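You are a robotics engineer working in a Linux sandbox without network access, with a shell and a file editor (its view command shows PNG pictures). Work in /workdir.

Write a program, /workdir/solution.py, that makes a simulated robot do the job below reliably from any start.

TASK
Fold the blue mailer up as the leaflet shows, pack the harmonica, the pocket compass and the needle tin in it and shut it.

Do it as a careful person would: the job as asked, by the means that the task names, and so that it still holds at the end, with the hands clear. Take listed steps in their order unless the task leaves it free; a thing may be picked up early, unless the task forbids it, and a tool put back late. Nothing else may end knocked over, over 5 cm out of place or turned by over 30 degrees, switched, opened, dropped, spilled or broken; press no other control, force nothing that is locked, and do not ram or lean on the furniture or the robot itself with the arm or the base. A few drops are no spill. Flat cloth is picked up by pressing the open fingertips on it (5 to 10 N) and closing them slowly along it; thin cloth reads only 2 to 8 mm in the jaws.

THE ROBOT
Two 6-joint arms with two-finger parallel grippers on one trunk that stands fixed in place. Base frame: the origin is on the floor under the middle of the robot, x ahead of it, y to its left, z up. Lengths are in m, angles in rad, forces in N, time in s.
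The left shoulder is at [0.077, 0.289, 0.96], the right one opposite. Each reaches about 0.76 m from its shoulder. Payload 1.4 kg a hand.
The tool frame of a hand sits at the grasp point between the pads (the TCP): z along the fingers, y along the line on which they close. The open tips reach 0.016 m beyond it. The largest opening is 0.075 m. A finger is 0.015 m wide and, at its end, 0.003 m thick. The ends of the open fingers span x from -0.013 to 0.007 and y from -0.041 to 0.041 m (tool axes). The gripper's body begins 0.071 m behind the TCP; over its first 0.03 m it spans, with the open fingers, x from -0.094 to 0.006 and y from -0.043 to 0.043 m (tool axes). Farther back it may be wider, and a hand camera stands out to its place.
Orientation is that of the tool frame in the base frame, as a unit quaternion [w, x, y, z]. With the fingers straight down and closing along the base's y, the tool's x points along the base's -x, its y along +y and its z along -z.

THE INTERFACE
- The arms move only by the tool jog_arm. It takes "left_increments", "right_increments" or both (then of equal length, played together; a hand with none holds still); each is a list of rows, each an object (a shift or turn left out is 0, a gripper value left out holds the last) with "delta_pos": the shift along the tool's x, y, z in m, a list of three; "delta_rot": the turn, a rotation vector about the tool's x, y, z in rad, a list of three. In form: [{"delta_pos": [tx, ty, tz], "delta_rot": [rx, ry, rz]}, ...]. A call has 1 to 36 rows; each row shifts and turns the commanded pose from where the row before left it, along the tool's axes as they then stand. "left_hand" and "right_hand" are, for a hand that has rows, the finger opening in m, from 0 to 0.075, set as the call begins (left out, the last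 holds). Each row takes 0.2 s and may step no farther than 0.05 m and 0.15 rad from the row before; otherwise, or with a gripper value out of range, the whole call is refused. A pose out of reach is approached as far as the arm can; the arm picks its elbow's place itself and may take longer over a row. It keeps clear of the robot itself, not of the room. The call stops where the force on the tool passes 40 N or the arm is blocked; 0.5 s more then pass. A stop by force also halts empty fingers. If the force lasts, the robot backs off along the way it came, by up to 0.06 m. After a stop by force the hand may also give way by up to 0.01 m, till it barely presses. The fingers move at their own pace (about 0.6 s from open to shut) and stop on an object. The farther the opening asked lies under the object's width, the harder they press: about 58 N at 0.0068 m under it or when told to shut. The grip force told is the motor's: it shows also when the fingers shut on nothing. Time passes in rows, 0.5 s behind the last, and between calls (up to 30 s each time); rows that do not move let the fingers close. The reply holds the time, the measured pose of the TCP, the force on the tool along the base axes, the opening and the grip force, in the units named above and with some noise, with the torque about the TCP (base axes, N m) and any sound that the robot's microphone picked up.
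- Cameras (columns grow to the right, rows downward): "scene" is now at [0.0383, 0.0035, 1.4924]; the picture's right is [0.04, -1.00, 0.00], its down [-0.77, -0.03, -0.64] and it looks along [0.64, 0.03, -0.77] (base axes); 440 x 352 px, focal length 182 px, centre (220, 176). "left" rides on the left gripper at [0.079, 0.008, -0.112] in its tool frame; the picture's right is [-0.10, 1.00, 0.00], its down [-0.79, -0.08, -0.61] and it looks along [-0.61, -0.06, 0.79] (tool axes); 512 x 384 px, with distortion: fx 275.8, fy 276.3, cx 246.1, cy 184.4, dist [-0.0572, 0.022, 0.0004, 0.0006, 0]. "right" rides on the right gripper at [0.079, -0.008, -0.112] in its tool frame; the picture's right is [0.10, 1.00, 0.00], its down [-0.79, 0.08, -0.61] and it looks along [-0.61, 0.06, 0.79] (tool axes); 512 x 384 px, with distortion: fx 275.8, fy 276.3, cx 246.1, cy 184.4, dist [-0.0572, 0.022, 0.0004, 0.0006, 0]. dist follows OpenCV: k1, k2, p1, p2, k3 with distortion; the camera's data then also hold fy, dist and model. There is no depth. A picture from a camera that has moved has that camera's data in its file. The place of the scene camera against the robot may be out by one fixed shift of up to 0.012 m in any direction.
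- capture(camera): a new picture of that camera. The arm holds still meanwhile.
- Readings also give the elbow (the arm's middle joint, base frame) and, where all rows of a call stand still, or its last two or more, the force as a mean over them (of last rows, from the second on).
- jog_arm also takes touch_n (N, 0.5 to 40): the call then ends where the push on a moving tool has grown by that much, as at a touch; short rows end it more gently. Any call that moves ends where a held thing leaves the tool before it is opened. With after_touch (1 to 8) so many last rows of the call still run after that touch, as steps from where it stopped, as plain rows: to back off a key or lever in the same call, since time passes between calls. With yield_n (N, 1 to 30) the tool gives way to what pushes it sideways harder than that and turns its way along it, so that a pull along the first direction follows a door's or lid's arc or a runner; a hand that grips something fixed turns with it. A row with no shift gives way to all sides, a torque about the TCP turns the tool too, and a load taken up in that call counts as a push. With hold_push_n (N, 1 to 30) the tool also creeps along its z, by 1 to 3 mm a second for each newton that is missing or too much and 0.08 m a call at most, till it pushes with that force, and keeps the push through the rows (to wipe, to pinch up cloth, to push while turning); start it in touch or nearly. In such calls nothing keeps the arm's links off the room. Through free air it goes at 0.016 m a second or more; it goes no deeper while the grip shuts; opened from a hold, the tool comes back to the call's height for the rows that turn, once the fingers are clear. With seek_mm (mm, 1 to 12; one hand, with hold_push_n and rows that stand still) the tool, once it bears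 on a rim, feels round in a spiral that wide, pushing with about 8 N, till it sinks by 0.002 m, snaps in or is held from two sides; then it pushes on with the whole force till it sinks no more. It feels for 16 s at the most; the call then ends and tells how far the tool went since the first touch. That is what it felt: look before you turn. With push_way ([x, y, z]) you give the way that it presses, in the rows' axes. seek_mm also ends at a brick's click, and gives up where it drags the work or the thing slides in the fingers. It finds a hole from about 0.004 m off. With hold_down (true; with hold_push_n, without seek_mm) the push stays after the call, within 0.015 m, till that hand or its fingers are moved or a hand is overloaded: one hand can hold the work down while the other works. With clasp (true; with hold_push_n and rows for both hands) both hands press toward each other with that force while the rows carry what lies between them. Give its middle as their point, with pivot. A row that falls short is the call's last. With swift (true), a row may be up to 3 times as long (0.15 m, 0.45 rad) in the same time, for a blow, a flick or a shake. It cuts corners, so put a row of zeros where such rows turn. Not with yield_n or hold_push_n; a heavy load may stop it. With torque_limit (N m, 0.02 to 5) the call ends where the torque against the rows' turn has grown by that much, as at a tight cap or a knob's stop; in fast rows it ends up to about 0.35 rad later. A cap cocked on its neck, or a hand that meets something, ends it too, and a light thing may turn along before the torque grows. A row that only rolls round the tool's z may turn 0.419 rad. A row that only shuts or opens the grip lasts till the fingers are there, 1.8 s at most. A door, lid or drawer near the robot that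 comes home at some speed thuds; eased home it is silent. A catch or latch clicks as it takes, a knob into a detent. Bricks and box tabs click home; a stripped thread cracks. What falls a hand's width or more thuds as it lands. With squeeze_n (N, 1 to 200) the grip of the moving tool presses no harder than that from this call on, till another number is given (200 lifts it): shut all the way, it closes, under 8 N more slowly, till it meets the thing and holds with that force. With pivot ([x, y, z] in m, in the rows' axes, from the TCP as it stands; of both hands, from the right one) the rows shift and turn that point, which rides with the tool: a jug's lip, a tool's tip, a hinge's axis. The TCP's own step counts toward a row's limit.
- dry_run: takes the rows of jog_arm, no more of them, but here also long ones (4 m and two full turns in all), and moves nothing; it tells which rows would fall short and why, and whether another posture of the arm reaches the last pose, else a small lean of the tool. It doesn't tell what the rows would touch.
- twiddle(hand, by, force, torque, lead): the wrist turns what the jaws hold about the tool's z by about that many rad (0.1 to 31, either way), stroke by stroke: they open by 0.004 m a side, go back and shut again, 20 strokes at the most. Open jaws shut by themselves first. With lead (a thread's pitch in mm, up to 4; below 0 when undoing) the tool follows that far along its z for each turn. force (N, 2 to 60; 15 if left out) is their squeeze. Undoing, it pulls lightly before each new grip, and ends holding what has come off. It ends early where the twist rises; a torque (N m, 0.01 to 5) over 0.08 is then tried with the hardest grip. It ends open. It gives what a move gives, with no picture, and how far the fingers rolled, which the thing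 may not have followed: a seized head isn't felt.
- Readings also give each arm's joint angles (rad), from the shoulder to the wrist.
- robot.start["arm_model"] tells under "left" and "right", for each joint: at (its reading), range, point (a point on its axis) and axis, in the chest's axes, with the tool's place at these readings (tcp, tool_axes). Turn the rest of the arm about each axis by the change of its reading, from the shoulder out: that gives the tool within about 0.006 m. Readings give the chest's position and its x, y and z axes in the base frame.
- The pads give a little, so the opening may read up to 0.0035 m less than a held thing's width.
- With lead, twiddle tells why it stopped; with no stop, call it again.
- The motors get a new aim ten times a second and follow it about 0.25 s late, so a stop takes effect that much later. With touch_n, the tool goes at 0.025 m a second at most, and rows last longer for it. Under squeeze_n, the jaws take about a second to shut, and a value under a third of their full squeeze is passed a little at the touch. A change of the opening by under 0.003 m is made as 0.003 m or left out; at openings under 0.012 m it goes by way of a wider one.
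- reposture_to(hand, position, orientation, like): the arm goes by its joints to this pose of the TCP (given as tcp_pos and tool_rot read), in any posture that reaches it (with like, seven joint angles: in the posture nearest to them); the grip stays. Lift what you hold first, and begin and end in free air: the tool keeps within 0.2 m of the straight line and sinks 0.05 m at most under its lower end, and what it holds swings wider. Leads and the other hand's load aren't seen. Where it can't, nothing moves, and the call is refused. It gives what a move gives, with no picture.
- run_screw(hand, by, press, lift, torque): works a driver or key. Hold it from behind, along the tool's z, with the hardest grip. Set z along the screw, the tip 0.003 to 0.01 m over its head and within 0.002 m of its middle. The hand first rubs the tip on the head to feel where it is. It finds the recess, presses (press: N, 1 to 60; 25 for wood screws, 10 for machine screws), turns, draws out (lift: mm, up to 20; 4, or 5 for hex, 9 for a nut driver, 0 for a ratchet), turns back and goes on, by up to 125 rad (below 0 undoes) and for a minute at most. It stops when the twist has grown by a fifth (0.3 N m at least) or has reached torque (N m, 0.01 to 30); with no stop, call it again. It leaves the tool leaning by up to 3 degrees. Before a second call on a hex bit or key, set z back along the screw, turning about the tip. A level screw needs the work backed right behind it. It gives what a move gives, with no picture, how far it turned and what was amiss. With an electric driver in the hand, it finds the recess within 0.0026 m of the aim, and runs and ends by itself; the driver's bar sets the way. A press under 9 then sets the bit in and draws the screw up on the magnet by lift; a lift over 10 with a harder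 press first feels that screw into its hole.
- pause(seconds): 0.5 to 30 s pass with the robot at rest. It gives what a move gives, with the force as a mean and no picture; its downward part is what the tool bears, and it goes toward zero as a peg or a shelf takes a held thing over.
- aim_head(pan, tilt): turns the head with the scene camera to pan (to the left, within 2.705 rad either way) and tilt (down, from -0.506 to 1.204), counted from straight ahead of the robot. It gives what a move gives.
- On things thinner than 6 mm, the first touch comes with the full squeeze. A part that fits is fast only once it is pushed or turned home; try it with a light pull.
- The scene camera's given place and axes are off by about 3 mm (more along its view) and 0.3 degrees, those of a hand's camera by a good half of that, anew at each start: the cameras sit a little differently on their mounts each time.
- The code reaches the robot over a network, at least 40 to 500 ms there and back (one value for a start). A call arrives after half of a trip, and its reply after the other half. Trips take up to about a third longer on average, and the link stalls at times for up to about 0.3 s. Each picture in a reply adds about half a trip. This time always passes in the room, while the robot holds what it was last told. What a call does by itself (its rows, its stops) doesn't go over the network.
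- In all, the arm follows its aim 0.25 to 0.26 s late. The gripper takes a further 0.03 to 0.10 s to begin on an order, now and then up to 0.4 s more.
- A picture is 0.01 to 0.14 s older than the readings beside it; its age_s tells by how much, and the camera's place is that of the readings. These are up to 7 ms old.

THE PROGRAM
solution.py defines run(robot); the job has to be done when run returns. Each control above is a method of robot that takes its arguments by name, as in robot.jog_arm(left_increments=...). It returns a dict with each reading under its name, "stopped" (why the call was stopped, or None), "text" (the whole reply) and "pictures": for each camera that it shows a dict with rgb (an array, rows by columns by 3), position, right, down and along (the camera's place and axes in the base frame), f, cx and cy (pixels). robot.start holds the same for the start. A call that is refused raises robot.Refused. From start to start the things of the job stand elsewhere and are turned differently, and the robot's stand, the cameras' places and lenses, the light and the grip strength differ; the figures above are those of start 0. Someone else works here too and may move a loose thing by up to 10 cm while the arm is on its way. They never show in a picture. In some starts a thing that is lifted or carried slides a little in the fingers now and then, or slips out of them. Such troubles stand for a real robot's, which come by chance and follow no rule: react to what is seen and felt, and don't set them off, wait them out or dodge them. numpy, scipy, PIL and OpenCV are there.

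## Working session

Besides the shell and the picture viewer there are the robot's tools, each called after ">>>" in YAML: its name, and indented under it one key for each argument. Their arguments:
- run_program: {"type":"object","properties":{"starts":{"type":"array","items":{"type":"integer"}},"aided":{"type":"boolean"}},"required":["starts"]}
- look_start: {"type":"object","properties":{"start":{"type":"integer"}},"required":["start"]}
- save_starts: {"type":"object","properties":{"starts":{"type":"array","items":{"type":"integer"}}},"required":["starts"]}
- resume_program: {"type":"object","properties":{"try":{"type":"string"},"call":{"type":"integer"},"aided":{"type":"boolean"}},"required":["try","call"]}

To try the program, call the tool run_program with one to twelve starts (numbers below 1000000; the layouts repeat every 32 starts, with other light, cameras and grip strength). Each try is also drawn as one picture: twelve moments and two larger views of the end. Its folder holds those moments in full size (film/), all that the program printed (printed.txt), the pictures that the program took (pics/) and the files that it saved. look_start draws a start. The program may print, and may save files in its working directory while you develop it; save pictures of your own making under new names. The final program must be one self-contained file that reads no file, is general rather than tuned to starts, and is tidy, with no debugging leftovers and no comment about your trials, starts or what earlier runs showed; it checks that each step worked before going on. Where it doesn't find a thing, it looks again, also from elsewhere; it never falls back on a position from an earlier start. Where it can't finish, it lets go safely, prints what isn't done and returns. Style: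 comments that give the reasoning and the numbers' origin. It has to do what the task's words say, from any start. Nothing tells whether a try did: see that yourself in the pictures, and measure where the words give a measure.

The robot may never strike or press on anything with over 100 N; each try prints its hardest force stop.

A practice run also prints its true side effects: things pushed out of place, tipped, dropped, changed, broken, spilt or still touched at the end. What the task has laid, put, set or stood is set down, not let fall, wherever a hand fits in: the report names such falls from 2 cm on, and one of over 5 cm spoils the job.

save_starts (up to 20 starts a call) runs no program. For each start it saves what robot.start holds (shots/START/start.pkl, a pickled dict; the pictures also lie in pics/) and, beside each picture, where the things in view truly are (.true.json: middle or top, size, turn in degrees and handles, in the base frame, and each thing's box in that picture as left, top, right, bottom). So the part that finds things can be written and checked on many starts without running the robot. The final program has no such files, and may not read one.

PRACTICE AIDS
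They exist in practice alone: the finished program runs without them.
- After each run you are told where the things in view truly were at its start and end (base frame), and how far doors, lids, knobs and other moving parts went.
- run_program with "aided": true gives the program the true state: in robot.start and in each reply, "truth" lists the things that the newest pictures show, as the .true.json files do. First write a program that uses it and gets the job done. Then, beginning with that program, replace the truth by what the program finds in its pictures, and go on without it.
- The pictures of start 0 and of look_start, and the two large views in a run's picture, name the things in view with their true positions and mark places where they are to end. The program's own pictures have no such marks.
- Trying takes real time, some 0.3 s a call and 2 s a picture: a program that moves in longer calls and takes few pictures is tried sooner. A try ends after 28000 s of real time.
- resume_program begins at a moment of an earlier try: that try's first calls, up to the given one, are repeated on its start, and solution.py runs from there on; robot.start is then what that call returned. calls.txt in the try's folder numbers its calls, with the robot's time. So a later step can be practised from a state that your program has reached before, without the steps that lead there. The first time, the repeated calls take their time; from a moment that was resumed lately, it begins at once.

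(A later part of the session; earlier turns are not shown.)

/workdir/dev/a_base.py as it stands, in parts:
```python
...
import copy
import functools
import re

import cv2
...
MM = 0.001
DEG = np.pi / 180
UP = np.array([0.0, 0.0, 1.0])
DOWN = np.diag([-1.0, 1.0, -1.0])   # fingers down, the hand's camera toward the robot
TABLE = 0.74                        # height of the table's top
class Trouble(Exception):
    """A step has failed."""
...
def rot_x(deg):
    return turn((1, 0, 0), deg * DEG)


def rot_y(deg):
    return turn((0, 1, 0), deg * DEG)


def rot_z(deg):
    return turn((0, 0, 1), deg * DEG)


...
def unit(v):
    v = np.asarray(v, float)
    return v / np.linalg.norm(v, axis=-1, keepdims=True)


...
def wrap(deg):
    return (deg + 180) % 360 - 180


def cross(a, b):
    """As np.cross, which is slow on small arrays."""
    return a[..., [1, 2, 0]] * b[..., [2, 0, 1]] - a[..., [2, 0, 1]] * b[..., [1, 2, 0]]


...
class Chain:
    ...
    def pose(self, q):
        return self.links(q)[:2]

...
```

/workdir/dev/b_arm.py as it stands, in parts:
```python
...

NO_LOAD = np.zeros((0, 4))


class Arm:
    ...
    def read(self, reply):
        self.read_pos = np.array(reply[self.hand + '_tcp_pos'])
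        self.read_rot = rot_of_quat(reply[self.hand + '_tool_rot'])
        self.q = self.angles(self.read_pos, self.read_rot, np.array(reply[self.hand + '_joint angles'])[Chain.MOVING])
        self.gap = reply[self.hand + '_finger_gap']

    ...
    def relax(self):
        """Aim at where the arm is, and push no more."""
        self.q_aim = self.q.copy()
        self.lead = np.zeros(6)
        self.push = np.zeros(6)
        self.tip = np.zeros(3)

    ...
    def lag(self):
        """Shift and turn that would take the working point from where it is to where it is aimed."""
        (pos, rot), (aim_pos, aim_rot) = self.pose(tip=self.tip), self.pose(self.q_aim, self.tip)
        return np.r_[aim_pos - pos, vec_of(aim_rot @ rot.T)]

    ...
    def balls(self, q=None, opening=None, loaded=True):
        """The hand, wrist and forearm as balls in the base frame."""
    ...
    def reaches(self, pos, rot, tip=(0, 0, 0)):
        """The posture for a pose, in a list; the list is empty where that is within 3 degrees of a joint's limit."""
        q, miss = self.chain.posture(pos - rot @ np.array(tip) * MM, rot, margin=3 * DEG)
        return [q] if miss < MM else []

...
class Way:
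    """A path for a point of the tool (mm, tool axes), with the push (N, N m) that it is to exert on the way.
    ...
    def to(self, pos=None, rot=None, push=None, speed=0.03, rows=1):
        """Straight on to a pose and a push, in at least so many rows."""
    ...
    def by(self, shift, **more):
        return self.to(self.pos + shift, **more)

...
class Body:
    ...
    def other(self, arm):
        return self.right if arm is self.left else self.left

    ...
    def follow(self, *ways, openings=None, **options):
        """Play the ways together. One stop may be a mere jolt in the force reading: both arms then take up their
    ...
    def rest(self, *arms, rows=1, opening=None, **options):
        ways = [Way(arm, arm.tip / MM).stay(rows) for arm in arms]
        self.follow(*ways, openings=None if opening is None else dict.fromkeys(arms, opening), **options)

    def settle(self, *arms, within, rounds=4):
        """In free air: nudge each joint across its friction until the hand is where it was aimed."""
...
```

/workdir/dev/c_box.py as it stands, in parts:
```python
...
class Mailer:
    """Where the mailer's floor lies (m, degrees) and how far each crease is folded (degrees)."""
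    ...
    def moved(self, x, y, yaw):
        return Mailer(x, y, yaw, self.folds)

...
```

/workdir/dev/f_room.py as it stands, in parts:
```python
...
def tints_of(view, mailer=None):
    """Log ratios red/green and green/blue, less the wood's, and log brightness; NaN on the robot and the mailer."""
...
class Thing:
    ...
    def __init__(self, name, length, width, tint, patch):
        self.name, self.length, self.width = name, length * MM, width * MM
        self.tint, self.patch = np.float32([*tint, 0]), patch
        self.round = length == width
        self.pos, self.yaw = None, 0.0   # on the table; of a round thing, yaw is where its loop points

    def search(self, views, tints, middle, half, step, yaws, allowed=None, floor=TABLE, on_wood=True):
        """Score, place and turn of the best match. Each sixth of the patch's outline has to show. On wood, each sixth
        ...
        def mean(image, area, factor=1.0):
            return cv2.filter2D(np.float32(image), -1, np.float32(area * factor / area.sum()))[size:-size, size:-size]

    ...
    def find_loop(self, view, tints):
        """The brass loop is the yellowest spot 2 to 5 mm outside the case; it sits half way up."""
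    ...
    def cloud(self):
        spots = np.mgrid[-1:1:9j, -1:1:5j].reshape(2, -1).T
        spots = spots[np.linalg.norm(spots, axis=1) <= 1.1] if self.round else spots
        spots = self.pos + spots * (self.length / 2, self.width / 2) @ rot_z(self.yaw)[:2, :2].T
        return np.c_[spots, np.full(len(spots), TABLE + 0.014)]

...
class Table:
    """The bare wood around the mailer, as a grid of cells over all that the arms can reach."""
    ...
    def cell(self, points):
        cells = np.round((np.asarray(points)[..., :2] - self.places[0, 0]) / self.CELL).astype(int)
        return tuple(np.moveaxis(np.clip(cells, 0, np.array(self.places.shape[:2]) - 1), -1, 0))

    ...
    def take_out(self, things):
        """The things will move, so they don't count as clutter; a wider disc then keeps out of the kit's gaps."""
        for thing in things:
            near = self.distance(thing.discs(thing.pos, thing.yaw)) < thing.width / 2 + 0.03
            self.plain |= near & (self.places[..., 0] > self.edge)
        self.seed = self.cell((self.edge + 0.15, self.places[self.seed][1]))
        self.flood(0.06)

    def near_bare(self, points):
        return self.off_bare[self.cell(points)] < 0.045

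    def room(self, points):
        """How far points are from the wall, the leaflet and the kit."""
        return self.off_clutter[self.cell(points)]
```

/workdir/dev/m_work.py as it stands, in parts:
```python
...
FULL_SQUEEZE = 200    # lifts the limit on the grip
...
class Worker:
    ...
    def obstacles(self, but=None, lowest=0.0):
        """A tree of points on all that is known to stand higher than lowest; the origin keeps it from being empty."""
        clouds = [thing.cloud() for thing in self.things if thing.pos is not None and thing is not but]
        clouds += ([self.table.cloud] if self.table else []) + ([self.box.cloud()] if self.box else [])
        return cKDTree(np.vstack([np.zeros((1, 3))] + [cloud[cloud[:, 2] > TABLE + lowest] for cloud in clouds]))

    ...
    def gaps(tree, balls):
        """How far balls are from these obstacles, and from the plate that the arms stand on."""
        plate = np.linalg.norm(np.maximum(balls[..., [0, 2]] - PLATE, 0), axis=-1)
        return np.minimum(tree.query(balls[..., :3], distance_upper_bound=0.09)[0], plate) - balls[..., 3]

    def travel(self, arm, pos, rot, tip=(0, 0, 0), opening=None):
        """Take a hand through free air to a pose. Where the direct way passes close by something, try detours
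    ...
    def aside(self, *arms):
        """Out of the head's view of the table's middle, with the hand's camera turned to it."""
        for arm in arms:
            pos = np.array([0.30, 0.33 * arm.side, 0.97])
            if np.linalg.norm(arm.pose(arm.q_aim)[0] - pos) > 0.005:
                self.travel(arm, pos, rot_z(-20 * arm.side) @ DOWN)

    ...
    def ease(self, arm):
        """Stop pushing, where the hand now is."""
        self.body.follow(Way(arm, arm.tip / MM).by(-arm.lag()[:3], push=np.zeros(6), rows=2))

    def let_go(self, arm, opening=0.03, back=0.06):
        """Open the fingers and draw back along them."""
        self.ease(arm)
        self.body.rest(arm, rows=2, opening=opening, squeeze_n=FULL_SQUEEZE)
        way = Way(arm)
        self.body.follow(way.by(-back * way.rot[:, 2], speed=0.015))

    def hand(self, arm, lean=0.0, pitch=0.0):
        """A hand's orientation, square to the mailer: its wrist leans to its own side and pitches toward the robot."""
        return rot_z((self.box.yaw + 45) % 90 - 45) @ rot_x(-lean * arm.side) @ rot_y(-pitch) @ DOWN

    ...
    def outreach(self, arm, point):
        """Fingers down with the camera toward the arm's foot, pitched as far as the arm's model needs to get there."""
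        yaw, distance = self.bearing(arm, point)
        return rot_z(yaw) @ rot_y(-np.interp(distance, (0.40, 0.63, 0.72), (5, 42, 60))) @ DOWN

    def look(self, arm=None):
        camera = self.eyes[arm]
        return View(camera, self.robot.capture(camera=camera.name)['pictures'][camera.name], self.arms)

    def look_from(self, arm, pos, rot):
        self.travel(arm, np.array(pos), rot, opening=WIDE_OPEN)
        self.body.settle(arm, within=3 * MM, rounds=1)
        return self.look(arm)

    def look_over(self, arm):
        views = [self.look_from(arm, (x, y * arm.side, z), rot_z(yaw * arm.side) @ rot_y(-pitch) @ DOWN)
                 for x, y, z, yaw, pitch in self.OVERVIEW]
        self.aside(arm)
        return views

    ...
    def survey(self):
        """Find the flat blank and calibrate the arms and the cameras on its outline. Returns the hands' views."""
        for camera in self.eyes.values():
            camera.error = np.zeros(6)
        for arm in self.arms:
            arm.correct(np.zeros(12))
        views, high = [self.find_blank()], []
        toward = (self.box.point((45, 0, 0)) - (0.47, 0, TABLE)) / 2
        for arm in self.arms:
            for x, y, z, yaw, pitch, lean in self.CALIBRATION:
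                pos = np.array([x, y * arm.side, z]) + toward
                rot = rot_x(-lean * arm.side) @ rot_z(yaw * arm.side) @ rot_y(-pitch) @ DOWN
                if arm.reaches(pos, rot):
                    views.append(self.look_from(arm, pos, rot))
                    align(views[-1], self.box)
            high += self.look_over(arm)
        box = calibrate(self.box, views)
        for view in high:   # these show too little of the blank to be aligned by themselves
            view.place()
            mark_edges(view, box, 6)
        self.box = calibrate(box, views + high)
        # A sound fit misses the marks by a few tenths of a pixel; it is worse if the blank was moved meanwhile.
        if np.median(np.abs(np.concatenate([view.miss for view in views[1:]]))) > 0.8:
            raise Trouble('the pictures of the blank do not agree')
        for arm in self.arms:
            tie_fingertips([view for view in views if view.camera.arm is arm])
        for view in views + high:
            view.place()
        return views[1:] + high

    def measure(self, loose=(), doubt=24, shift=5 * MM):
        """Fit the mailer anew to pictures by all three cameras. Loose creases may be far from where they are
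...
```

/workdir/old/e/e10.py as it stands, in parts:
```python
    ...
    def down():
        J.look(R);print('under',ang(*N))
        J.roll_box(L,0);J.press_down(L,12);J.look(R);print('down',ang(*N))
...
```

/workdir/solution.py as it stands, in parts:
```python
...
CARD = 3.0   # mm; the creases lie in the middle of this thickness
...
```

```bash
cd /workdir; cat > dev/n_pack.py <<'EOF'


# ============================================================================================== handling the things

GRASP = (-1, 0, 10)    # the point of the pads that holds a thing (mm, tool axes) ...
GRASP_HEIGHT = 0.010   # ... this far above its underside, which leaves the fingertips 4 mm over the table
HOVER = 0.085          # from this far back along the fingers, the hand's camera shows a thing and all around it


class Packer(Worker):
    """Finds, picks up and sets down the three things."""
    # Pitch and lean of the hand for a thing that is only moved out of the way, the handiest first.
    ANY_TILT = ((22, 0), (10, 0), (0, 0), (32, 0), (10, 10), (10, -10), (42, 0), (10, 20), (10, -20), (-12, 0), (-24, 0))

    def __init__(self, robot):
        super().__init__(robot)
        self.grip = None   # while a thing is carried: the thing, the arm, the hand's turn on the table and its tilt

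    def lying(self, but=None):
        return [thing for thing in self.things if thing.pos is not None and thing is not but]

    def find_things(self, things, views, tints):
        """Search all the table. A thing in plain view scores 0.5 or more, the wood and the kit's parts under 0.3."""
        for thing in things:
            def allowed(places):
                apart = [np.linalg.norm(places - other.pos, axis=2) > 0.025 for other in self.lying(thing)]
                return self.table.near_bare(places) & np.all(apart, 0)

            score, pos, yaw = thing.search(views, tints, Table.MIDDLE, Table.HALF - 0.06, 3 * MM,
                                           np.arange(-90, 90, 10), allowed)
            thing.pos, thing.yaw = (pos, yaw) if score > 0.35 else (None, 0.0)

    def search_table(self, things):
        """Look the whole table over again for things that are not where they were."""
        self.aside(*self.arms)
        views = [view for arm in self.arms for view in self.look_over(arm)]
        self.find_things(things, views, [tints_of(view, self.box) for view in views])

    def spot(self, arm, thing):
        """Look for a thing within 12 cm of where it was, as someone may have moved it by 10, and place it to a
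        millimetre. If it isn't seen, it counts as lost."""
        views = [self.look(arm)]
        tints = [tints_of(views[0], self.box)]
        _, pos, yaw = thing.search(views, tints, thing.pos, 0.12, 3 * MM, np.arange(-90, 90, 7.5), self.table.near_bare)
        score, pos, yaw = thing.search(views, tints, pos, 0.006, MM, yaw + np.arange(-9, 10, 1.5))
        thing.pos, thing.yaw = pos if score > 0.3 else None, yaw
        if thing.round and thing.pos is not None:
            thing.find_loop(views[0], tints[0])

    def fits(self, arm, thing, pos, rot, tree, room=0.004):
        """Whether the open hand can come down on a thing at this place, and lift off from it."""
        at = np.r_[pos, TABLE + GRASP_HEIGHT]
        postures = [arm.reaches(point, rot, GRASP) for point in (at, at + 0.04 * UP, at - HOVER * rot[:, 2])]
        if not all(postures):
            return False
        return self.gaps(tree, np.array([arm.balls(q, thing.opening, loaded=False) for q, in postures])).min() > room

    def choose_grip(self, thing, tilts):
        """The best way to take a thing, if any fits: arm, the hand's turn on the table, and its tilt. The nearer arm
        is the better one, with its hand turned along it, and of the tilts (pitch, lean) the first."""
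        tree, grips = self.obstacles(thing, lowest=0.008), []
        for arm in self.arms:
            bearing, distance = self.bearing(arm, thing.pos)
            for yaw in bearing + np.arange(-90, 91, 15) if thing.round else thing.yaw + np.array([0, 180]):
                cost = abs(wrap(yaw - bearing)) / 90 + 6 * distance
                if thing.round:   # keep the loop from under the fingers; aslant, it needs no room in the mailer
                    from_finger = abs(abs(wrap(thing.yaw - yaw)) - 90)
                    cost += 3 * (from_finger < 35) + 1 * (from_finger > 58)
                grips += [(cost + 0.4 * rank, arm, yaw, tilt) for rank, tilt in enumerate(tilts)]
        for _, arm, yaw, (pitch, lean) in sorted(grips, key=lambda grip: grip[0]):
            tilt = rot_x(lean) @ rot_y(-pitch) @ DOWN
            if self.fits(arm, thing, thing.pos, rot_z(yaw) @ tilt, tree):
                return arm, yaw, tilt
        return None

    def pick(self, thing, tilts):
        """Take a thing up, once a look from straight above has shown it where the hand expects it.
        Returns how far ahead of the pads it sits, or None where no grip with these tilts fits."""
        hovering = None
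        for _ in range(12):
            if thing.pos is None:
                self.search_table([thing])
                hovering = None
            if thing.pos is None:
                raise Trouble('the %s is not on the table' % thing.name)
            grip = self.choose_grip(thing, tilts)
            if grip is None:
                return None
            arm, yaw, tilt = grip
            rot, at = rot_z(yaw) @ tilt, np.r_[thing.pos, TABLE + GRASP_HEIGHT]
            hover = at - HOVER * rot[:, 2]
            if hovering is not arm or np.linalg.norm(arm.pose(arm.q_aim, arm.tip)[0] - hover) > 0.02:
                self.aside(self.body.other(arm))
                self.travel(arm, hover, rot, GRASP, thing.opening)
                self.body.settle(arm, within=2 * MM, rounds=2)
                self.spot(arm, thing)
                hovering = arm
                continue
            hovering = None
            if self.take(arm, thing, at, rot):
                self.grip = (thing, *grip)
                thing.pos, thing.yaw = None, thing.yaw - yaw
                ahead = self.offset(arm, thing)
                if abs(ahead) < thing.length / 6:
                    return ahead
                self.lay(at[:2], yaw)   # so far from the pads, it would soon slip out
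        raise Trouble('the %s could not be picked up' % thing.name)

    def take(self, arm, thing, at, rot):
        """Come down on a thing, grip it with 25 N and lift it by 3 cm. Returns whether the hand then has it."""
        body = self.body
        body.follow(Way(arm, GRASP).to(at - HOVER * rot[:, 2], rot).to(at - 0.025 * rot[:, 2], speed=0.015))
        body.settle(arm, within=1.5 * MM)
        body.follow(Way(arm, GRASP).to(at, speed=0.006))
        body.settle(arm, within=1.5 * MM, rounds=2)
        if arm.lag()[2] > -0.006:   # else a finger has come down on the thing
            body.rest(arm, rows=5, opening=0, squeeze_n=25)
            body.follow(Way(arm, GRASP).by(0.03 * UP * self.holds(arm, thing), speed=0.008))
        if not self.holds(arm, thing):
            self.let_go(arm, thing.opening, back=HOVER)
            return False
        spots = (thing.cloud()[::2] - 0.005 * UP - at) @ rot + np.array(GRASP) * MM
        arm.load = np.c_[spots, np.full(len(spots), 0.008)]
        return True

    @staticmethod
    def holds(arm, thing):
        """The pads give by up to 3.5 mm; a thing that sits askew reads wider than it is."""
        return -0.004 < arm.gap - thing.width < 0.007

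    def offset(self, arm, thing):
        """How far ahead of the pads' middle the held thing sits. The fingers hide much of it, so it scores low."""
        self.body.settle(arm, within=3 * MM, rounds=1)
        view, (pos, rot) = self.look(arm), arm.pose(tip=np.array(GRASP) * MM)
        ahead = unit(cross(rot[:, 1], UP))[:2]
        score, seen, _ = thing.search([view], [tints_of(view)], pos[:2], 0.025, MM, [np.arctan2(*ahead[::-1]) / DEG],
                                      lambda places: np.abs((places - pos[:2]) @ rot[:2, 1]) < 0.004,
                                      floor=pos[2] - GRASP_HEIGHT, on_wood=False)
        return (seen - pos[:2]) @ ahead if score > 0.13 else 0.0

    def set_down(self, at, rot, opening, nudge=(0, 0, 0)):
        """Lower the carried thing the last bit and open the fingers."""
        body, (thing, arm, _, _) = self.body, self.grip
        body.follow(Way(arm, GRASP).to(at + 0.008 * UP, rot, speed=0.008))
        body.settle(arm, within=1.5 * MM, rounds=2)
        body.follow(Way(arm, GRASP).to(at + 0.002 * UP, speed=0.004).to(at + nudge, speed=0.003))
        if not self.holds(arm, thing):
            raise Trouble('the %s has slipped from the fingers' % thing.name)
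        arm.load, self.grip = NO_LOAD, None
        body.rest(arm, rows=3, opening=opening, squeeze_n=FULL_SQUEEZE)

    def lay(self, pos, yaw):
        """Put the carried thing on the table, and see where it has come to lie."""
        thing, arm, _, tilt = self.grip
        rot, at = rot_z(yaw) @ tilt, np.r_[pos, TABLE + GRASP_HEIGHT]
        self.travel(arm, at + 0.03 * UP, rot, GRASP)
        self.set_down(at, rot, thing.opening)
        self.body.follow(Way(arm, GRASP).by(-HOVER * rot[:, 2], speed=0.015))
        thing.pos, thing.yaw = pos, thing.yaw + yaw
        self.spot(arm, thing)

    def put_away(self, keep_out):
        """Lay the carried thing at a near place that keeps off these points, from where it can be packed later.
        Between 0.25 and 0.53 m from the arm's foot, the hand can point down."""
        (thing, arm, held_yaw, tilt), table = self.grip, self.table
        free = table.distance(np.vstack([keep_out] + [other.cloud()[:, :2] for other in self.lying()]))
        places, tree = table.places[::2, ::2].reshape(-1, 2), self.obstacles(lowest=0.008)
        reach = np.linalg.norm(places - arm.chain.point[0, :2], axis=1)
        places = places[(reach < 0.53) & (reach > 0.25) & (table.room(places) > 0.06)
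                        & (free[table.cell(places)] > thing.width / 2 + 0.015)]
        cost = np.linalg.norm(places - arm.pose()[0][:2], axis=1) - 2 * np.minimum(free[table.cell(places)], 0.06)
        for pos in places[np.argsort(cost)]:
            yaw = self.bearing(arm, pos)[0]
            discs = thing.discs(pos, yaw)
            clear = (free[table.cell(discs)] > discs[:, 2] + 0.012) & (discs[:, 0] - discs[:, 2] > table.edge + 0.015)
            if clear.all() and all(self.fits(arm, thing, pos, rot_z(yaw) @ each, tree, room=0.012)
                                   for each in (tilt, rot_y(-19) @ DOWN)):
                break
        else:
            pos, yaw = arm.pose(tip=np.array(GRASP) * MM)[0][:2], held_yaw
        self.lay(pos, yaw)

    def park(self, thing, keep_out):
        """Move a thing out of the way, with any grip that fits."""
        if self.pick(thing, self.ANY_TILT) is None:
            self.rake(thing)
        else:
            self.put_away(keep_out)

    def rake(self, thing):
        """Draw a thing that no grip fits toward the middle of a hand's reach, the shut fingertips pressing on its top
        with 6 N. Far out, the hand leans sideways, since its camera would meet the table if it pitched that far."""
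        body, tip, top = self.body, (1, 0, 14), np.r_[thing.pos, TABLE + thing.HEIGHT]
        arm = self.left if top[1] > 0 else self.right
        bearing, distance = self.bearing(arm, top)
        lean = np.interp(distance, (0.4, 0.68), (10, 52))
        rot = rot_z(bearing) @ rot_y(-lean) @ rot_z(-90 * arm.side * (lean > 30)) @ DOWN
        stroke = np.array([0.45, 0.28 * arm.side, top[2]]) - top
        stroke *= min(1, 0.09 / np.linalg.norm(stroke))
        self.aside(body.other(arm))
        self.travel(arm, top + 0.04 * UP, rot, tip, 0)
        body.settle(arm, within=2 * MM, rounds=2)
        body.follow(Way(arm, tip).to(top, speed=0.006).to(push=-6 * UP, rows=2)
                    .by(stroke, push=2 * unit(stroke) - 6 * UP, speed=0.005))
        self.ease(arm)
        body.follow(Way(arm, tip).by(0.06 * UP, speed=0.012))
        thing.pos = thing.pos + stroke[:2]
        self.spot(arm, thing)

    def in_box(self, arm, thing):
        """Whether the thing's outline shows on the mailer's floor. The harmonica's is faint, as it mirrors the card."""
        pos = self.box.point((-35, 30 * arm.side, 170))
        pitch = np.interp(self.bearing(arm, pos)[1], (0.43, 0.55), (0, 25))
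        self.aside(self.body.other(arm))
        view = self.look_from(arm, pos, self.hand(arm, 0, pitch))
        score, _, _ = thing.search([view], [tints_of(view)], self.box.point((0, 0, 0))[:2], (0.04, 0.065), 2 * MM,
                                   np.arange(-90, 90, 6), floor=TABLE + CARD * MM, on_wood=False)
        return score > (0.35 if thing.name == 'harmonica' else 0.58)

    def pack(self, thing, u, v, pitch, lean=0.0):
        """Lay a thing at (u, v) on the mailer's floor: lengthwise from front to back, or with a lean across the back.
        The last 5 mm take it toward the back, since the tuck flap needs room behind the front wall."""
        if thing.pos is None:
            self.search_table([thing])
        if thing.pos is None and any(self.in_box(arm, thing) for arm in self.arms):
            return
        for _ in range(5):
            ahead = self.pick(thing, [(pitch, 0), (pitch - 7, 0), (pitch + 7, 0)])
            if ahead is not None:
                break
            self.park(thing, self.box.cloud()[:, :2])
        else:
            raise Trouble('no grip on the %s fits into the mailer' % thing.name)
        body, box, (_, arm, _, tilt) = self.body, self.box, self.grip
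        spin = rot_z(-90 * arm.side if lean else 0)
        rot = rot_z(box.yaw) @ rot_y(-lean) @ spin @ tilt
        at = box.point((u, v, CARD + 11 + lean / 6)) - ahead * box.way(spin[:, 0])   # leaning, it lands on an edge
        self.travel(arm, at + box.way((-0.025, 0, 0.11)), rot, GRASP)
        body.follow(Way(arm, GRASP).to(at + 0.066 * UP, speed=0.012))
        body.settle(arm, within=1.5 * MM)
        self.set_down(at, rot, thing.width + 0.009, nudge=box.way((0.005, 0, 0)))
        body.follow(Way(arm, GRASP).by(box.way((-0.006, 0, 0.03)), speed=0.008)
                    .by(box.way((-0.024, 0, 0.08)), speed=0.012))
        if not self.in_box(arm, thing):
            self.search_table([thing])
        if thing.pos is not None:
            raise Trouble('the %s is not in the mailer' % thing.name)
EOF
cat > dev/o_place.py <<'EOF'


# ============================================================================================= laying the blank out

PIVOT = np.array([40.0, 0, 0])   # the flat blank fits in a circle of 237 mm about this point of its drawing


class Placer(Packer):
    """Makes room on the table and slides the flat blank to where both hands can work on it."""

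    def __init__(self, robot):
        super().__init__(robot)
        self.crosswise = None    # x, y and yaw for folding the walls: the lid to the left
        self.lengthwise = None   # the same for all that follows: the lid away from the robot

    def take_stock(self):
        views = self.survey()
        tints = [tints_of(view, self.box) for view in views]
        self.table = Table(views, tints, self.box)
        self.find_things(self.things, views, tints)
        for look_again in (True, True, False):
            lost = [thing for thing in self.things if thing.pos is None]
            if lost and not look_again:
                raise Trouble('the %s is nowhere to be seen' % lost[0].name)
            if lost:
                self.search_table(lost)
        self.table.take_out(self.things)
        self.choose_places()

    def choose_places(self):
        """The work is done near x = 0.42, where both arms reach best, and midway between the wall and the kit.
        The floor stays on the table, and the blank's circle 15 mm from the leaflet."""
        table = self.table
        strip = table.places[table.bare & (np.abs(table.places[..., 0] - 0.48) < 0.06)][:, 1]
        y = np.clip(np.percentile(strip, (2, 98)).mean() - 0.03, -0.06, 0.05)
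        x = max(0.42, table.edge + 0.10)
        self.lengthwise = x, y, 0.0
        while table.room((x, min(y, 0) + 0.04)) < 0.252 and x > table.edge + 0.07:
            x -= 0.005
        self.crosswise = x, min(y, 0), 90.0

    def stroke(self, box):
        """The next stroke toward the crosswise place, in five stages; none once the blank is there. The hands can
        follow for 0.14 m and 55 degrees. Where that comes within 12 mm of the leaflet, shift first and turn later."""
        pivot = box.point(PIVOT)[:2]
        shift, spin = Mailer(*self.crosswise).point(PIVOT)[:2] - pivot, wrap(self.crosswise[2] - box.yaw)
        if np.linalg.norm(shift) < 0.012 and abs(spin) < 4:
            return []
        shift, spin = shift / (np.linalg.norm(shift) // 0.14 + 1), spin / (abs(spin) // 55 + 1)
        for turned, shifted in itertools.product((1, 0.5, 0), (1, 0.5)):
            pivots = np.linspace(pivot, pivot + shifted * shift, 5)
            yaws = np.linspace(box.yaw, box.yaw + turned * spin, 5)
            stages = [Mailer(*(at - rot_z(yaw)[:2] @ PIVOT * MM), yaw) for at, yaw in zip(pivots, yaws)]
            rooms = [self.table.room(stage.cloud()).min() for stage in stages]
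            if min(rooms) >= min(0.012, rooms[0]):
                break
        return stages

    def clear_table(self):
        """Move the things that lie where the blank will pass, or where the hands will work close over the table:
        in the blank's circle, and in a strip to either side of each of its two places."""
        clouds, stages = [], [self.box]
        while stages and len(clouds) < 40:
            clouds += [stage.cloud()[:, :2] for stage in stages]
            stages = self.stroke(stages[-1])
        places = self.table.places.reshape(-1, 2)
        for (x, y, _), right, left in ((self.crosswise, -0.3, 0.4), (self.lengthwise, -0.35, 0.35)):
            ahead, beside = (places - (x, y)).T
            strip = (ahead > -0.06) & (ahead < 0.10) & (beside > right) & (beside < left)
            clouds.append(places[strip | (np.hypot(ahead, beside) < 0.235)])
        keep_out = np.vstack(clouds)
        distance = self.table.distance(keep_out)
        for _ in range(8):
            in_the_way = [thing for thing in self.things
                          if thing.pos is None or distance[self.table.cell(thing.cloud())].min() < 0.01]
            if not in_the_way:
                break
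            self.park(in_the_way[0], keep_out)

    def slide(self, stages):
        """A fingertip of each hand presses on the blank with 7 N, and both carry it through the stages. Each takes
        the spot that stays nearest to where it reaches best, and that has the table under it all the way."""
        body, tip, press, paths = self.body, (4, 0, 14), -7 * UP, {}
        spots = np.array([(u, v, CARD) for u in range(-100, 251, 10) for v in range(-200, 201, 10)
                          if abs(v) <= (200 if abs(u) <= 30 else 110 if abs(u) <= 80 else 60)])
        tracks = np.array([stage.point(spots) for stage in stages])
        for arm in self.arms:
            cost = np.linalg.norm(tracks[..., :2] - (0.40, self.crosswise[1] + 0.02 + 0.17 * arm.side), axis=2).max(0)
            cost += 5 * np.maximum(self.table.edge + 0.025 - tracks[..., 0].min(0), 0)
            paths[arm] = path = tracks[:, cost.argmin()]
            self.travel(arm, path[0] + 0.05 * UP, self.outreach(arm, path[0]), tip, 0)
        body.settle(*self.arms, within=3 * MM, rounds=1)
        self.measure()
        if np.linalg.norm(self.box.point(spots) - tracks[0], axis=1).max() > 0.012:
            return   # it has been moved meanwhile, so the stroke has to be planned anew
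        body.follow(*(Way(arm, tip).to(path[0] + 0.008 * UP, speed=0.012).to(path[0], speed=0.004).to(push=press, rows=2)
                      for arm, path in paths.items()))
        ways = [Way(arm, tip) for arm in paths]
        rows = int(max(np.linalg.norm(path[1] - path[0]) for path in paths.values()) / 0.008) + 1
        for way, path in zip(ways, paths.values()):
            way.to(push=press + 4 * unit(path[1] - path[0]), rows=2)   # 4 N is about what the blank drags with
            for before, point in zip(path, path[1:]):
                way.to(point, self.outreach(way.arm, point), push=press + 4 * unit(point - before), rows=rows)
        body.follow(*ways)
        body.follow(*(Way(arm, tip).by(-arm.lag()[:3] * (1, 1, 0), push=press, rows=2).to(push=NO_PUSH, rows=2)
                      .by(0.06 * UP, speed=0.012) for arm in self.arms))
        self.box = stages[-1]
        self.measure(shift=0.02)

    def lay_out(self):
        self.clear_table()
        for _ in range(12):
            stages = self.stroke(self.box)
            if not stages:
                self.box = self.box.moved(self.box.x, self.box.y, wrap(self.box.yaw))
                return
            self.slide(stages)
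        raise Trouble('the blank does not slide into place')
EOF
python3 - <<'EOF'
import re
p='/workdir/dev/a_base.py';s=open(p).read()
s=s.replace("import functools\n","import functools\nimport itertools\n")
open(p,'w').write(s)
p='/workdir/dev/b_arm.py';s=open(p).read()
s=s.replace("NO_LOAD = np.zeros((0, 4))\n","NO_LOAD = np.zeros((0, 4))\nNO_PUSH = np.zeros(6)\n")
s=s.replace("self.push = np.zeros(6)","self.push = NO_PUSH")
open(p,'w').write(s)
p='/workdir/dev/m_work.py';s=open(p).read()
s=s.replace("push=np.zeros(6), rows=2","push=NO_PUSH, rows=2")
s=s.replace("# A sound fit misses the marks by a few tenths of a pixel; it is worse if the blank was moved meanwhile.","# A sound fit misses the marks by a tenth of a pixel or so; it is far worse if the blank was moved meanwhile.")
open(p,'w').write(s)
p='/workdir/dev/f_room.py';s=open(p).read()
s=s.replace("""        self.round = length == width
""","""        self.round = length == width
        self.opening = self.width + 0.024   # for taking it: 12 mm to spare on either side
""")
open(p,'w').write(s)
EOF
grep -n "push" dev/b_arm.py | head -30; grep -h "found" runs/084*/notes.txt | awk '{print $(NF-4), $(NF-3)}' | head -5; grep -h " found " runs/084*/notes.txt | head -40
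```

```text
66:        """Aim at where the arm is, and push no more."""
69:        self.push = NO_PUSH
82:        """The further push along these ways (unit shifts or turns) that would make up the lag along them."""
139:        """The angles to command: the aim, the lead, and what the joints give way under the push."""
140:        torque = self.chain.jacobian(self.q_aim, self.tip).T @ self.push
154:    def step(self, q, push, tip):
157:        self.q_aim, self.push, self.tip = q, push, tip
162:    """A path for a point of the tool (mm, tool axes), with the push (N, N m) that it is to exert on the way.
167:        self.q, self.push = arm.q_aim, arm.push
171:    def to(self, pos=None, rot=None, push=None, speed=0.03, rows=1):
172:        """Straight on to a pose and a push, in at least so many rows."""
175:        push = self.push if push is None else six(push)
180:            self.steps.append((self.q, self.push + s * (push - self.push), self.tip))
181:        self.pos, self.rot, self.push = pos, rot, push
188:        self.steps += [(self.q, self.push, self.tip)] * rows
193:        self.push = NO_PUSH
194:        self.steps += [(q, self.push, self.tip) for q in self.arm.between([self.q, *postures])]
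261:                way.arm.q_aim, way.arm.push, way.arm.tip = way.steps[min(first, len(way.steps) - 1)]
0.76 [
1.00 [
tin 0.89
tin 1.04
0.91 [
91    found harmonica 0.76 [ 446. -216.] 0
91    found pocket compass 1.00 [ 557. -279.] 0.0
91    found needle tin 0.89 [380. 276.] 80
167    found needle tin 1.04 [374. 273.] -90
1113    found pocket compass 0.91 [ 539. -282.] -42.63413674029655
85    found harmonica 1.01 [ 404. -120.] -30
85    found pocket compass 1.12 [ 383. -273.] 0.0
85    found needle tin 0.98 [455. 324.] -60
81    found harmonica 0.94 [ 530. -276.] -80
81    found pocket compass 0.91 [ 368. -399.] 0.0
81    found needle tin 0.78 [605. 273.] -60
88    found harmonica 1.04 [ 248. -186.] 60
88    found pocket compass 1.10 [ 407. -267.] 0.0
88    found needle tin 0.85 [350. 324.] 20
90    found harmonica 0.82 [ 410. -312.] -50
90    found pocket compass 0.71 [ 554. -345.] 0.0
90    found needle tin 0.84 [263. 282.] 20
92    found harmonica 0.67 [ 428. -324.] -60
92    found pocket compass 1.13 [ 548. -240.] 0.0
92    found needle tin 0.85 [521. 150.] 50
1176    found needle tin 0.97 [497. 159.] -10
87    found harmonica 0.63 [ 458. -252.] 80
87    found pocket compass 1.12 [ 449. -144.] 0.0
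87    found needle tin 0.81 [350. 360.] 30
83    found harmonica 0.71 [ 275. -144.] -60
83    found pocket compass 0.86 [ 428. -192.] 0.0
83    found needle tin 0.83 [488. 342.] 10
82    found harmonica 0.76 [ 467. -246.] 20
82    found pocket compass 1.04 [ 608. -132.] 0.0
82    found needle tin 1.03 [467. 369.] -10
95    found harmonica 0.83 [ 515. -405.] 40
95    found pocket compass 1.16 [ 560. -162.] 0.0
95    found needle tin 1.05 [425. 261.] -20
1143    found harmonica 0.50 [ 482. -453.] 0
91    found harmonica 0.95 [ 419. -339.] -90
91    found pocket compass 1.05 [ 500. -252.] 0.0
91    found needle tin 0.92 [317. 219.] -70
89    found harmonica 0.66 [ 419. -306.] -60
89    found pocket compass 1.14 [ 518. -222.] 0.0
89    found needle tin 1.05 [251. 207.] -40
```

```bash
cd /workdir; ls runs | tail -14; for d in runs/084*; do echo $d; grep -E "M (hold<fold_front|push_wall<fold_front|check<fold_front)" $d/notes.txt | cut -c1-150; done
```

```text
083_start55
083_start58
084_start59
084_start61
084_start62
084_start63
084_start68
084_start71
084_start73
084_start74
084_start78
084_start81
084_start85
084_start90
runs/084_start59
442 M hold<fold_front err 2 1 0.3 (prior 5 2 0.4) fw=27 bw=86 l=-9(+4) tf=19(-6) lbe=-13(+8) llw=0(+3) rbe=-13 misfit 0.01
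451 M push_wall<fold_front err 2 1 0.9 (prior 2 1 0.3) fw=27(-3) bw=86 l=-9 tf=19 lbe=-13(+6) llw=0(+3) rfe=0(-4) rbe=-13 misfit 0.03
481 M check<fold_front err 1 -0 -0.2 (prior 1 1 -0.1) fw=88(+3) bw=86 l=-9 tf=19 lfe=-14(+3) lbe=-13(+5) llw=0(+3) rfe=-14 rbe=-13 misfit 0.00
runs/084_start61
453 M hold<fold_front err -0 0 -0.1 (prior 2 1 0.1) fw=27 bw=86 l=-8 tf=18(-7) lbe=-13(+3) rbe=-13 misfit 0.01
464 M push_wall<fold_front err -2 3 0.3 (prior -0 0 -0.1) fw=27 bw=86(+7) l=-8(-8) tf=18 lbe=-13(+3) rfe=0(-4) rbe=-13(+7) rlw=0(-3) misfit 0.02
495 M check<fold_front err 1 -2 0.2 (prior -3 2 0.3) fw=87 bw=86 l=-8 tf=18 lfe=-12 lbe=-13 rfe=-12 rbe=-13 misfit 0.00
runs/084_start62
375 M hold<fold_front err -1 0 -0.0 (prior -1 0 -0.0) fw=27 bw=85 l=-6 tf=18(-9) lbe=-11(+6) rbe=-11 rlw=0(-4) misfit 0.01
385 M push_wall<fold_front err -4 1 0.1 (prior -2 0 -0.0) fw=27 bw=85(+3) l=-6 tf=18(-9) lbe=-11 llw=0(-4) rbe=-11 misfit 0.03
415 M check<fold_front err -1 -1 0.3 (prior -4 1 0.1) fw=84(+3) bw=84 l=-6 tf=18(-8) lbe=-11(+6) rfe=-1(-13) rbe=-11 misfit 0.03
runs/084_start63
380 M hold<fold_front err -0 1 -0.5 (prior 5 1 -0.5) fw=37 bw=87 l=-10(+4) tf=22 lbe=-18(+3) rbe=-18 misfit 0.01
391 M push_wall<fold_front err -1 -0 -0.3 (prior -0 1 -0.5) fw=37 bw=87 l=-10 tf=22 lbe=-18 rbe=-18 misfit 0.03
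420 M check<fold_front err -0 -1 0.0 (prior -2 -1 -0.3) fw=86(+3) bw=87 l=-10(+3) tf=22 lfe=-8 lbe=-17 llw=0(+3) rfe=-8(-5) rbe=-17 misfit 0.01
runs/084_start68
360 M hold<fold_front err -0 -0 -0.3 (prior -3 1 -0.2) fw=26 bw=86 l=-8 tf=18(-11) lbe=-13(+5) rbe=-13 misfit 0.01
370 M push_wall<fold_front err -3 3 -0.1 (prior -0 -0 -0.3) fw=26 bw=86(+4) l=-8(-3) tf=18(-7) lbe=-12(+5) rbe=-12(+7) misfit 0.02
401 M check<fold_front err -1 -2 -0.7 (prior -4 2 -1.1) fw=88(+3) bw=85 l=-8 tf=18(-5) lfe=-14 lbe=-12(+6) rfe=-14 rbe=-12 misfit 0.01
runs/084_start71
425 M hold<fold_front err 1 0 0.5 (prior 3 2 0.6) fw=37 bw=84 l=-4(+3) tf=18(-12) lbe=-8(+6) rbe=-8 rlw=0(-5) misfit 0.01
436 M push_wall<fold_front err 0 1 0.5 (prior 1 0 0.5) fw=36(-6) bw=84(+5) l=-4(+10) tf=18(-12) lbe=-8(+3) rfe=0(-4) rbe=-8(-4) rlw=0(-4) misfit 0.03
467 M check<fold_front err 1 -0 -0.1 (prior 0 1 -0.5) fw=87(+3) bw=84 l=-4 tf=18(-11) lfe=-11 lbe=-8(+7) rfe=-11(-3) rbe=-8 misfit 0.03
runs/084_start73
397 M hold<fold_front err 1 0 -0.1 (prior 9 -0 -0.3) fw=26 bw=86 l=-8(+3) tf=21(-7) lbe=-14 llw=0(+3) rbe=-14 misfit 0.02
406 M push_wall<fold_front err -3 5 0.4 (prior 1 1 -0.1) fw=26 bw=86(+5) l=-8(-5) tf=21 lbe=-14(+4) rbe=-14(+9) misfit 0.02
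435 M check<fold_front err 2 -1 0.6 (prior -5 0 -1.6) fw=88(+3) bw=86 l=-8 tf=21 lfe=-14 lbe=-14(+6) rfe=-14 rbe=-14 misfit 0.03
runs/084_start74
409 M hold<fold_front err 0 1 -0.3 (prior 2 0 -0.2) fw=27 bw=86 l=-9(+6) tf=22(-3) lbe=-15(+7) rbe=-15 misfit 0.01
420 M push_wall<fold_front err -4 3 0.0 (prior 0 1 -0.3) fw=27 bw=86(+4) l=-9(-3) tf=22 lbe=-15(+9) rbe=-15(+8) misfit 0.02
451 M check<fold_front err -0 -2 -0.4 (prior -5 1 -1.0) fw=86 bw=86 l=-9 tf=22 lfe=-11(+3) lbe=-14(+12) llw=0(+3) rfe=-11(-3) rbe=-14 misfit 0.01
runs/084_start78
424 M hold<fold_front err -1 1 -0.7 (prior -0 1 -0.6) fw=38 bw=86 l=-9(+3) tf=21 lbe=-14(+9) rbe=-14 misfit 0.01
435 M push_wall<fold_front err -4 -0 -0.4 (prior -1 1 -0.7) fw=38 bw=86 l=-9(+3) tf=21 lbe=-14(+4) rfe=0(-5) rbe=-14(+4) misfit 0.03
465 M check<fold_front err -1 -1 -0.5 (prior -5 -0 -0.4) fw=84(+3) bw=86 l=-9 tf=21 lbe=-13(+7) rfe=-1(-13) rbe=-13 misfit 0.01
runs/084_start81
385 M hold<fold_front err 0 0 -0.0 (prior -0 2 0.0) fw=26 bw=85 l=-8 tf=19(-9) lbe=-12(+7) rbe=-12 rlw=0(-3) misfit 0.01
395 M push_wall<fold_front err 1 4 0.4 (prior 0 0 -0.0) fw=26 bw=85(+3) l=-8 tf=19(-6) lbe=-12(+8) rfe=0(-6) rbe=-12 misfit 0.03
426 M check<fold_front err -1 -0 -0.4 (prior 1 3 -0.6) fw=88(+3) bw=85 l=-8 tf=19 lfe=-14 lbe=-12(+11) llw=0(+3) rfe=-14 rbe=-12 misfit 0.01
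runs/084_start85
402 M hold<fold_front err -0 0 0.6 (prior -3 1 1.1) fw=26 bw=85 l=-7 tf=18(-5) lbe=-12(+9) rbe=-12 rlw=0(-3) misfit 0.01
413 M push_wall<fold_front err -4 5 0.9 (prior -0 0 0.6) fw=26 bw=85(+5) l=-7(-4) tf=18(-5) lbe=-12(+8) rbe=-12(+8) rlw=0(-3) misfit 0.02
443 M check<fold_front err 0 -2 0.3 (prior -5 4 -0.1) fw=88(+4) bw=85 l=-7 tf=18(-6) lfe=-16(+3) lbe=-12(+13) rfe=-16 rbe=-12 misfit 0.01
runs/084_start90
427 M hold<fold_front err -0 0 -0.2 (prior 1 1 0.2) fw=26 bw=86 l=-7(+8) tf=20(+16) lbe=-13(+15) llw=0(+6) rbe=-13 rlw=0(-4) misfit 0.01
437 M push_wall<fold_front err -1 8 -0.2 (prior -0 0 -0.2) fw=26 bw=86(+10) l=-7(+6) tf=20(+14) lbe=-13(+14) llw=0(+6) rbe=-13(+4) misfit 0.04
467 M check<fold_front err 1 -1 0.7 (prior -2 7 -0.2) fw=94(+3) bw=86 l=-7 tf=19(+14) lfe=-38(+31) lbe=-13(+16) llw=0(+4) rfe=-38(+24) rbe=-13 misfit 
```

```bash
cd /workdir; for d in runs/084*; do echo $d; awk '/===== tuck/,/===== shut/' $d/notes.txt | grep -E "  w |check<|pinch " | cut -c1-190 | head -4; done
```

```text
runs/084_start59
1336    pinch tuck flap left 2.2
1351   w 0 fw=90 bw=90 l=-15 tf=90 llw=103 rlw=102 box [-5.  2.] 0.0 | at [ 50  36 162] push [ 0.  0. -4.] lag [ 2 -1  5]
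1360 M check<fold_tuck err -1 -1 -0.2 (prior 5 -2 0.0) fw=90 bw=90 l=-9 tf=52(+13) lfe=89 lbe=89 low=90 lwt=94(-4) liw=86(+4) llw=103 rfe=89 rbe=89 row=90 rwt=93 riw=87(+3) rlw=102(+5) misfi
runs/084_start61
1302    pinch tuck flap left 2.2
1317   w 0 fw=90 bw=90 l=-16 tf=91 llw=103 rlw=101 box [-6.  2.] 1.0 | at [ 55  31 163] push [ 0.  0. -4.] lag [-4  4  4]
1326 M check<fold_tuck err 1 -1 -0.1 (prior 3 -3 -0.2) fw=90 bw=90 l=-8 tf=46(+75) lfe=89 lbe=89 low=90(+4) lwt=92 liw=87(+3) llw=103(+8) rfe=89 rbe=89 row=90(-3) rwt=93(-3) riw=86(+4) rlw=1
runs/084_start62
1344    pinch tuck flap left 2.0
1359   w 0 fw=90 bw=90 l=-7 tf=84 llw=100 rlw=101 box [-3.  2.] 1.0 | at [ 44  36 166] push [ 0.  0. -4.] lag [ 7 -1  1]
1368 M check<fold_tuck err -1 -1 0.2 (prior 2 -2 0.3) fw=90 bw=90 l=-5 tf=48(+46) lfe=89 lbe=89 low=90 lwt=92 liw=88 llw=100(+8) rfe=89 rbe=89 row=90(-3) rwt=93(-7) riw=86(+4) rlw=101(+6) mi
runs/084_start63
1187    pinch tuck flap left 2.0
1201   w 0 fw=90 bw=90 l=-14 tf=90 llw=101 rlw=103 box [-6.  3.] 0.0 | at [ 50  36 165] push [ 0.  0. -4.] lag [ 2 -1  2]
1210 M check<fold_tuck err 1 -1 -0.3 (prior 6 -1 -0.1) fw=90 bw=90 l=-8 tf=52(+90) lfe=89 lbe=89 low=90 lwt=94 liw=86(+4) llw=101(+8) rfe=89 rbe=89 row=90 rwt=93 riw=86(+4) rlw=103(+7) misfi
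runs/084_start68
1214    pinch tuck flap left 2.1
1228   w 0 fw=90 bw=90 l=-12 tf=88 llw=103 rlw=92 box [-4.  3.] 0.0 | at [ 52  38 164] push [ 0.  0. -4.] lag [ 0 -3  3]
1237 M check<fold_tuck err 2 -2 -0.0 (prior 5 -3 -0.3) fw=90 bw=90 l=-6 tf=50(-4) lfe=89 lbe=89 low=90 lwt=93 liw=86(+4) llw=103 rfe=89 rbe=89 row=90 rwt=93(-3) riw=86(+4) rlw=92(+3) misfit 
runs/084_start71
1345    pinch tuck flap left 2.1
1360   w 0 fw=90 bw=89 l=-8 tf=86 llw=97 rlw=96 box [-6.  3.] 2.0 | at [ 48  39 163] push [ 0.  0. -4.] lag [ 3 -4  4]
1369 M check<fold_tuck err -1 -1 0.7 (prior 6 -4 1.4) fw=90 bw=90 l=-2(+6) tf=45(+21) lfe=89 lbe=90 low=90 lwt=94 liw=86(+4) llw=97(+13) rfe=89 rbe=89 row=90 rwt=93(-3) riw=86(+4) rlw=95(+12
runs/084_start73
1209    pinch tuck flap left 2.2
1224   w 0 fw=90 bw=90 l=-13 tf=89 llw=99 rlw=103 box [-4.  3.] 0.0 | at [ 51  36 164] push [ 0.  0. -4.] lag [ 0 -1  3]
1233 M check<fold_tuck err 2 -3 0.4 (prior 4 -2 0.1) fw=90 bw=90 l=-7(+8) tf=50(+116) lfe=89 lbe=90 low=90 lwt=94(-5) liw=85(+5) llw=99(+28) rfe=89 rbe=89 row=90 rwt=93(-3) riw=86(+4) rlw=10
runs/084_start74
1253    pinch tuck flap left 2.2
1267   w 0 fw=90 bw=90 l=-14 tf=90 llw=99 rlw=103 box [-5.  3.] 0.0 | at [ 50  35 164] push [ 0.  0. -4.] lag [2 0 3]
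1276 M check<fold_tuck err -1 -1 -0.1 (prior 5 -2 0.1) fw=90 bw=90 l=-7 tf=51(+17) lfe=89 lbe=89 low=90 lwt=91 liw=88 llw=99(+7) rfe=89 rbe=89 row=90 rwt=93 riw=87(+3) rlw=103(+7) misfit 0.0
runs/084_start78
1267    pinch tuck flap left 2.0
1282   w 0 fw=90 bw=90 l=-10 tf=86 llw=101 rlw=103 box [-3.  1.] 0.0 | at [ 48  36 165] push [ 0.  0. -4.] lag [ 3 -1  2]
1291 M check<fold_tuck err -1 -1 -0.4 (prior 3 -1 0.1) fw=90 bw=91 l=-7(+3) tf=48(+107) lfe=89 lbe=90 low=90(+4) lwt=92 liw=87(+3) llw=101(+9) rfe=89 rbe=89 row=90 rwt=92(-4) riw=87(+3) rlw=
runs/084_start81
1428    pinch tuck flap left 1.9
1442   w 0 fw=90 bw=90 l=-14 tf=90 llw=103 rlw=102 box [-6.  2.] 1.0 | at [ 54  39 163] push [ 0.  0. -4.] lag [-3 -4  4]
1451 M check<fold_tuck err 2 0 -0.4 (prior 5 -1 -0.4) fw=90 bw=90 l=-6 tf=48 lfe=89 lbe=90 low=90(+3) lwt=92 liw=87(+3) llw=103 rfe=89 rbe=89 row=90(-4) rwt=92 riw=87(+3) rlw=102 misfit 0.06
runs/084_start85
1229    pinch tuck flap left 1.9
1244   w 0 fw=90 bw=90 l=-9 tf=85 llw=101 rlw=103 box [-4.  2.] 1.0 | at [ 47  37 165] push [ 0.  0. -4.] lag [ 5 -2  2]
1253 M check<fold_tuck err -1 -1 -0.5 (prior 5 -2 -0.4) fw=90 bw=90 l=-5(+4) tf=47(+97) lfe=89 lbe=90 low=90 lwt=92 liw=87(+3) llw=101(+10) rfe=89 rbe=89 row=90 rwt=93 riw=86(+4) rlw=103(+9)
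runs/084_start90
```

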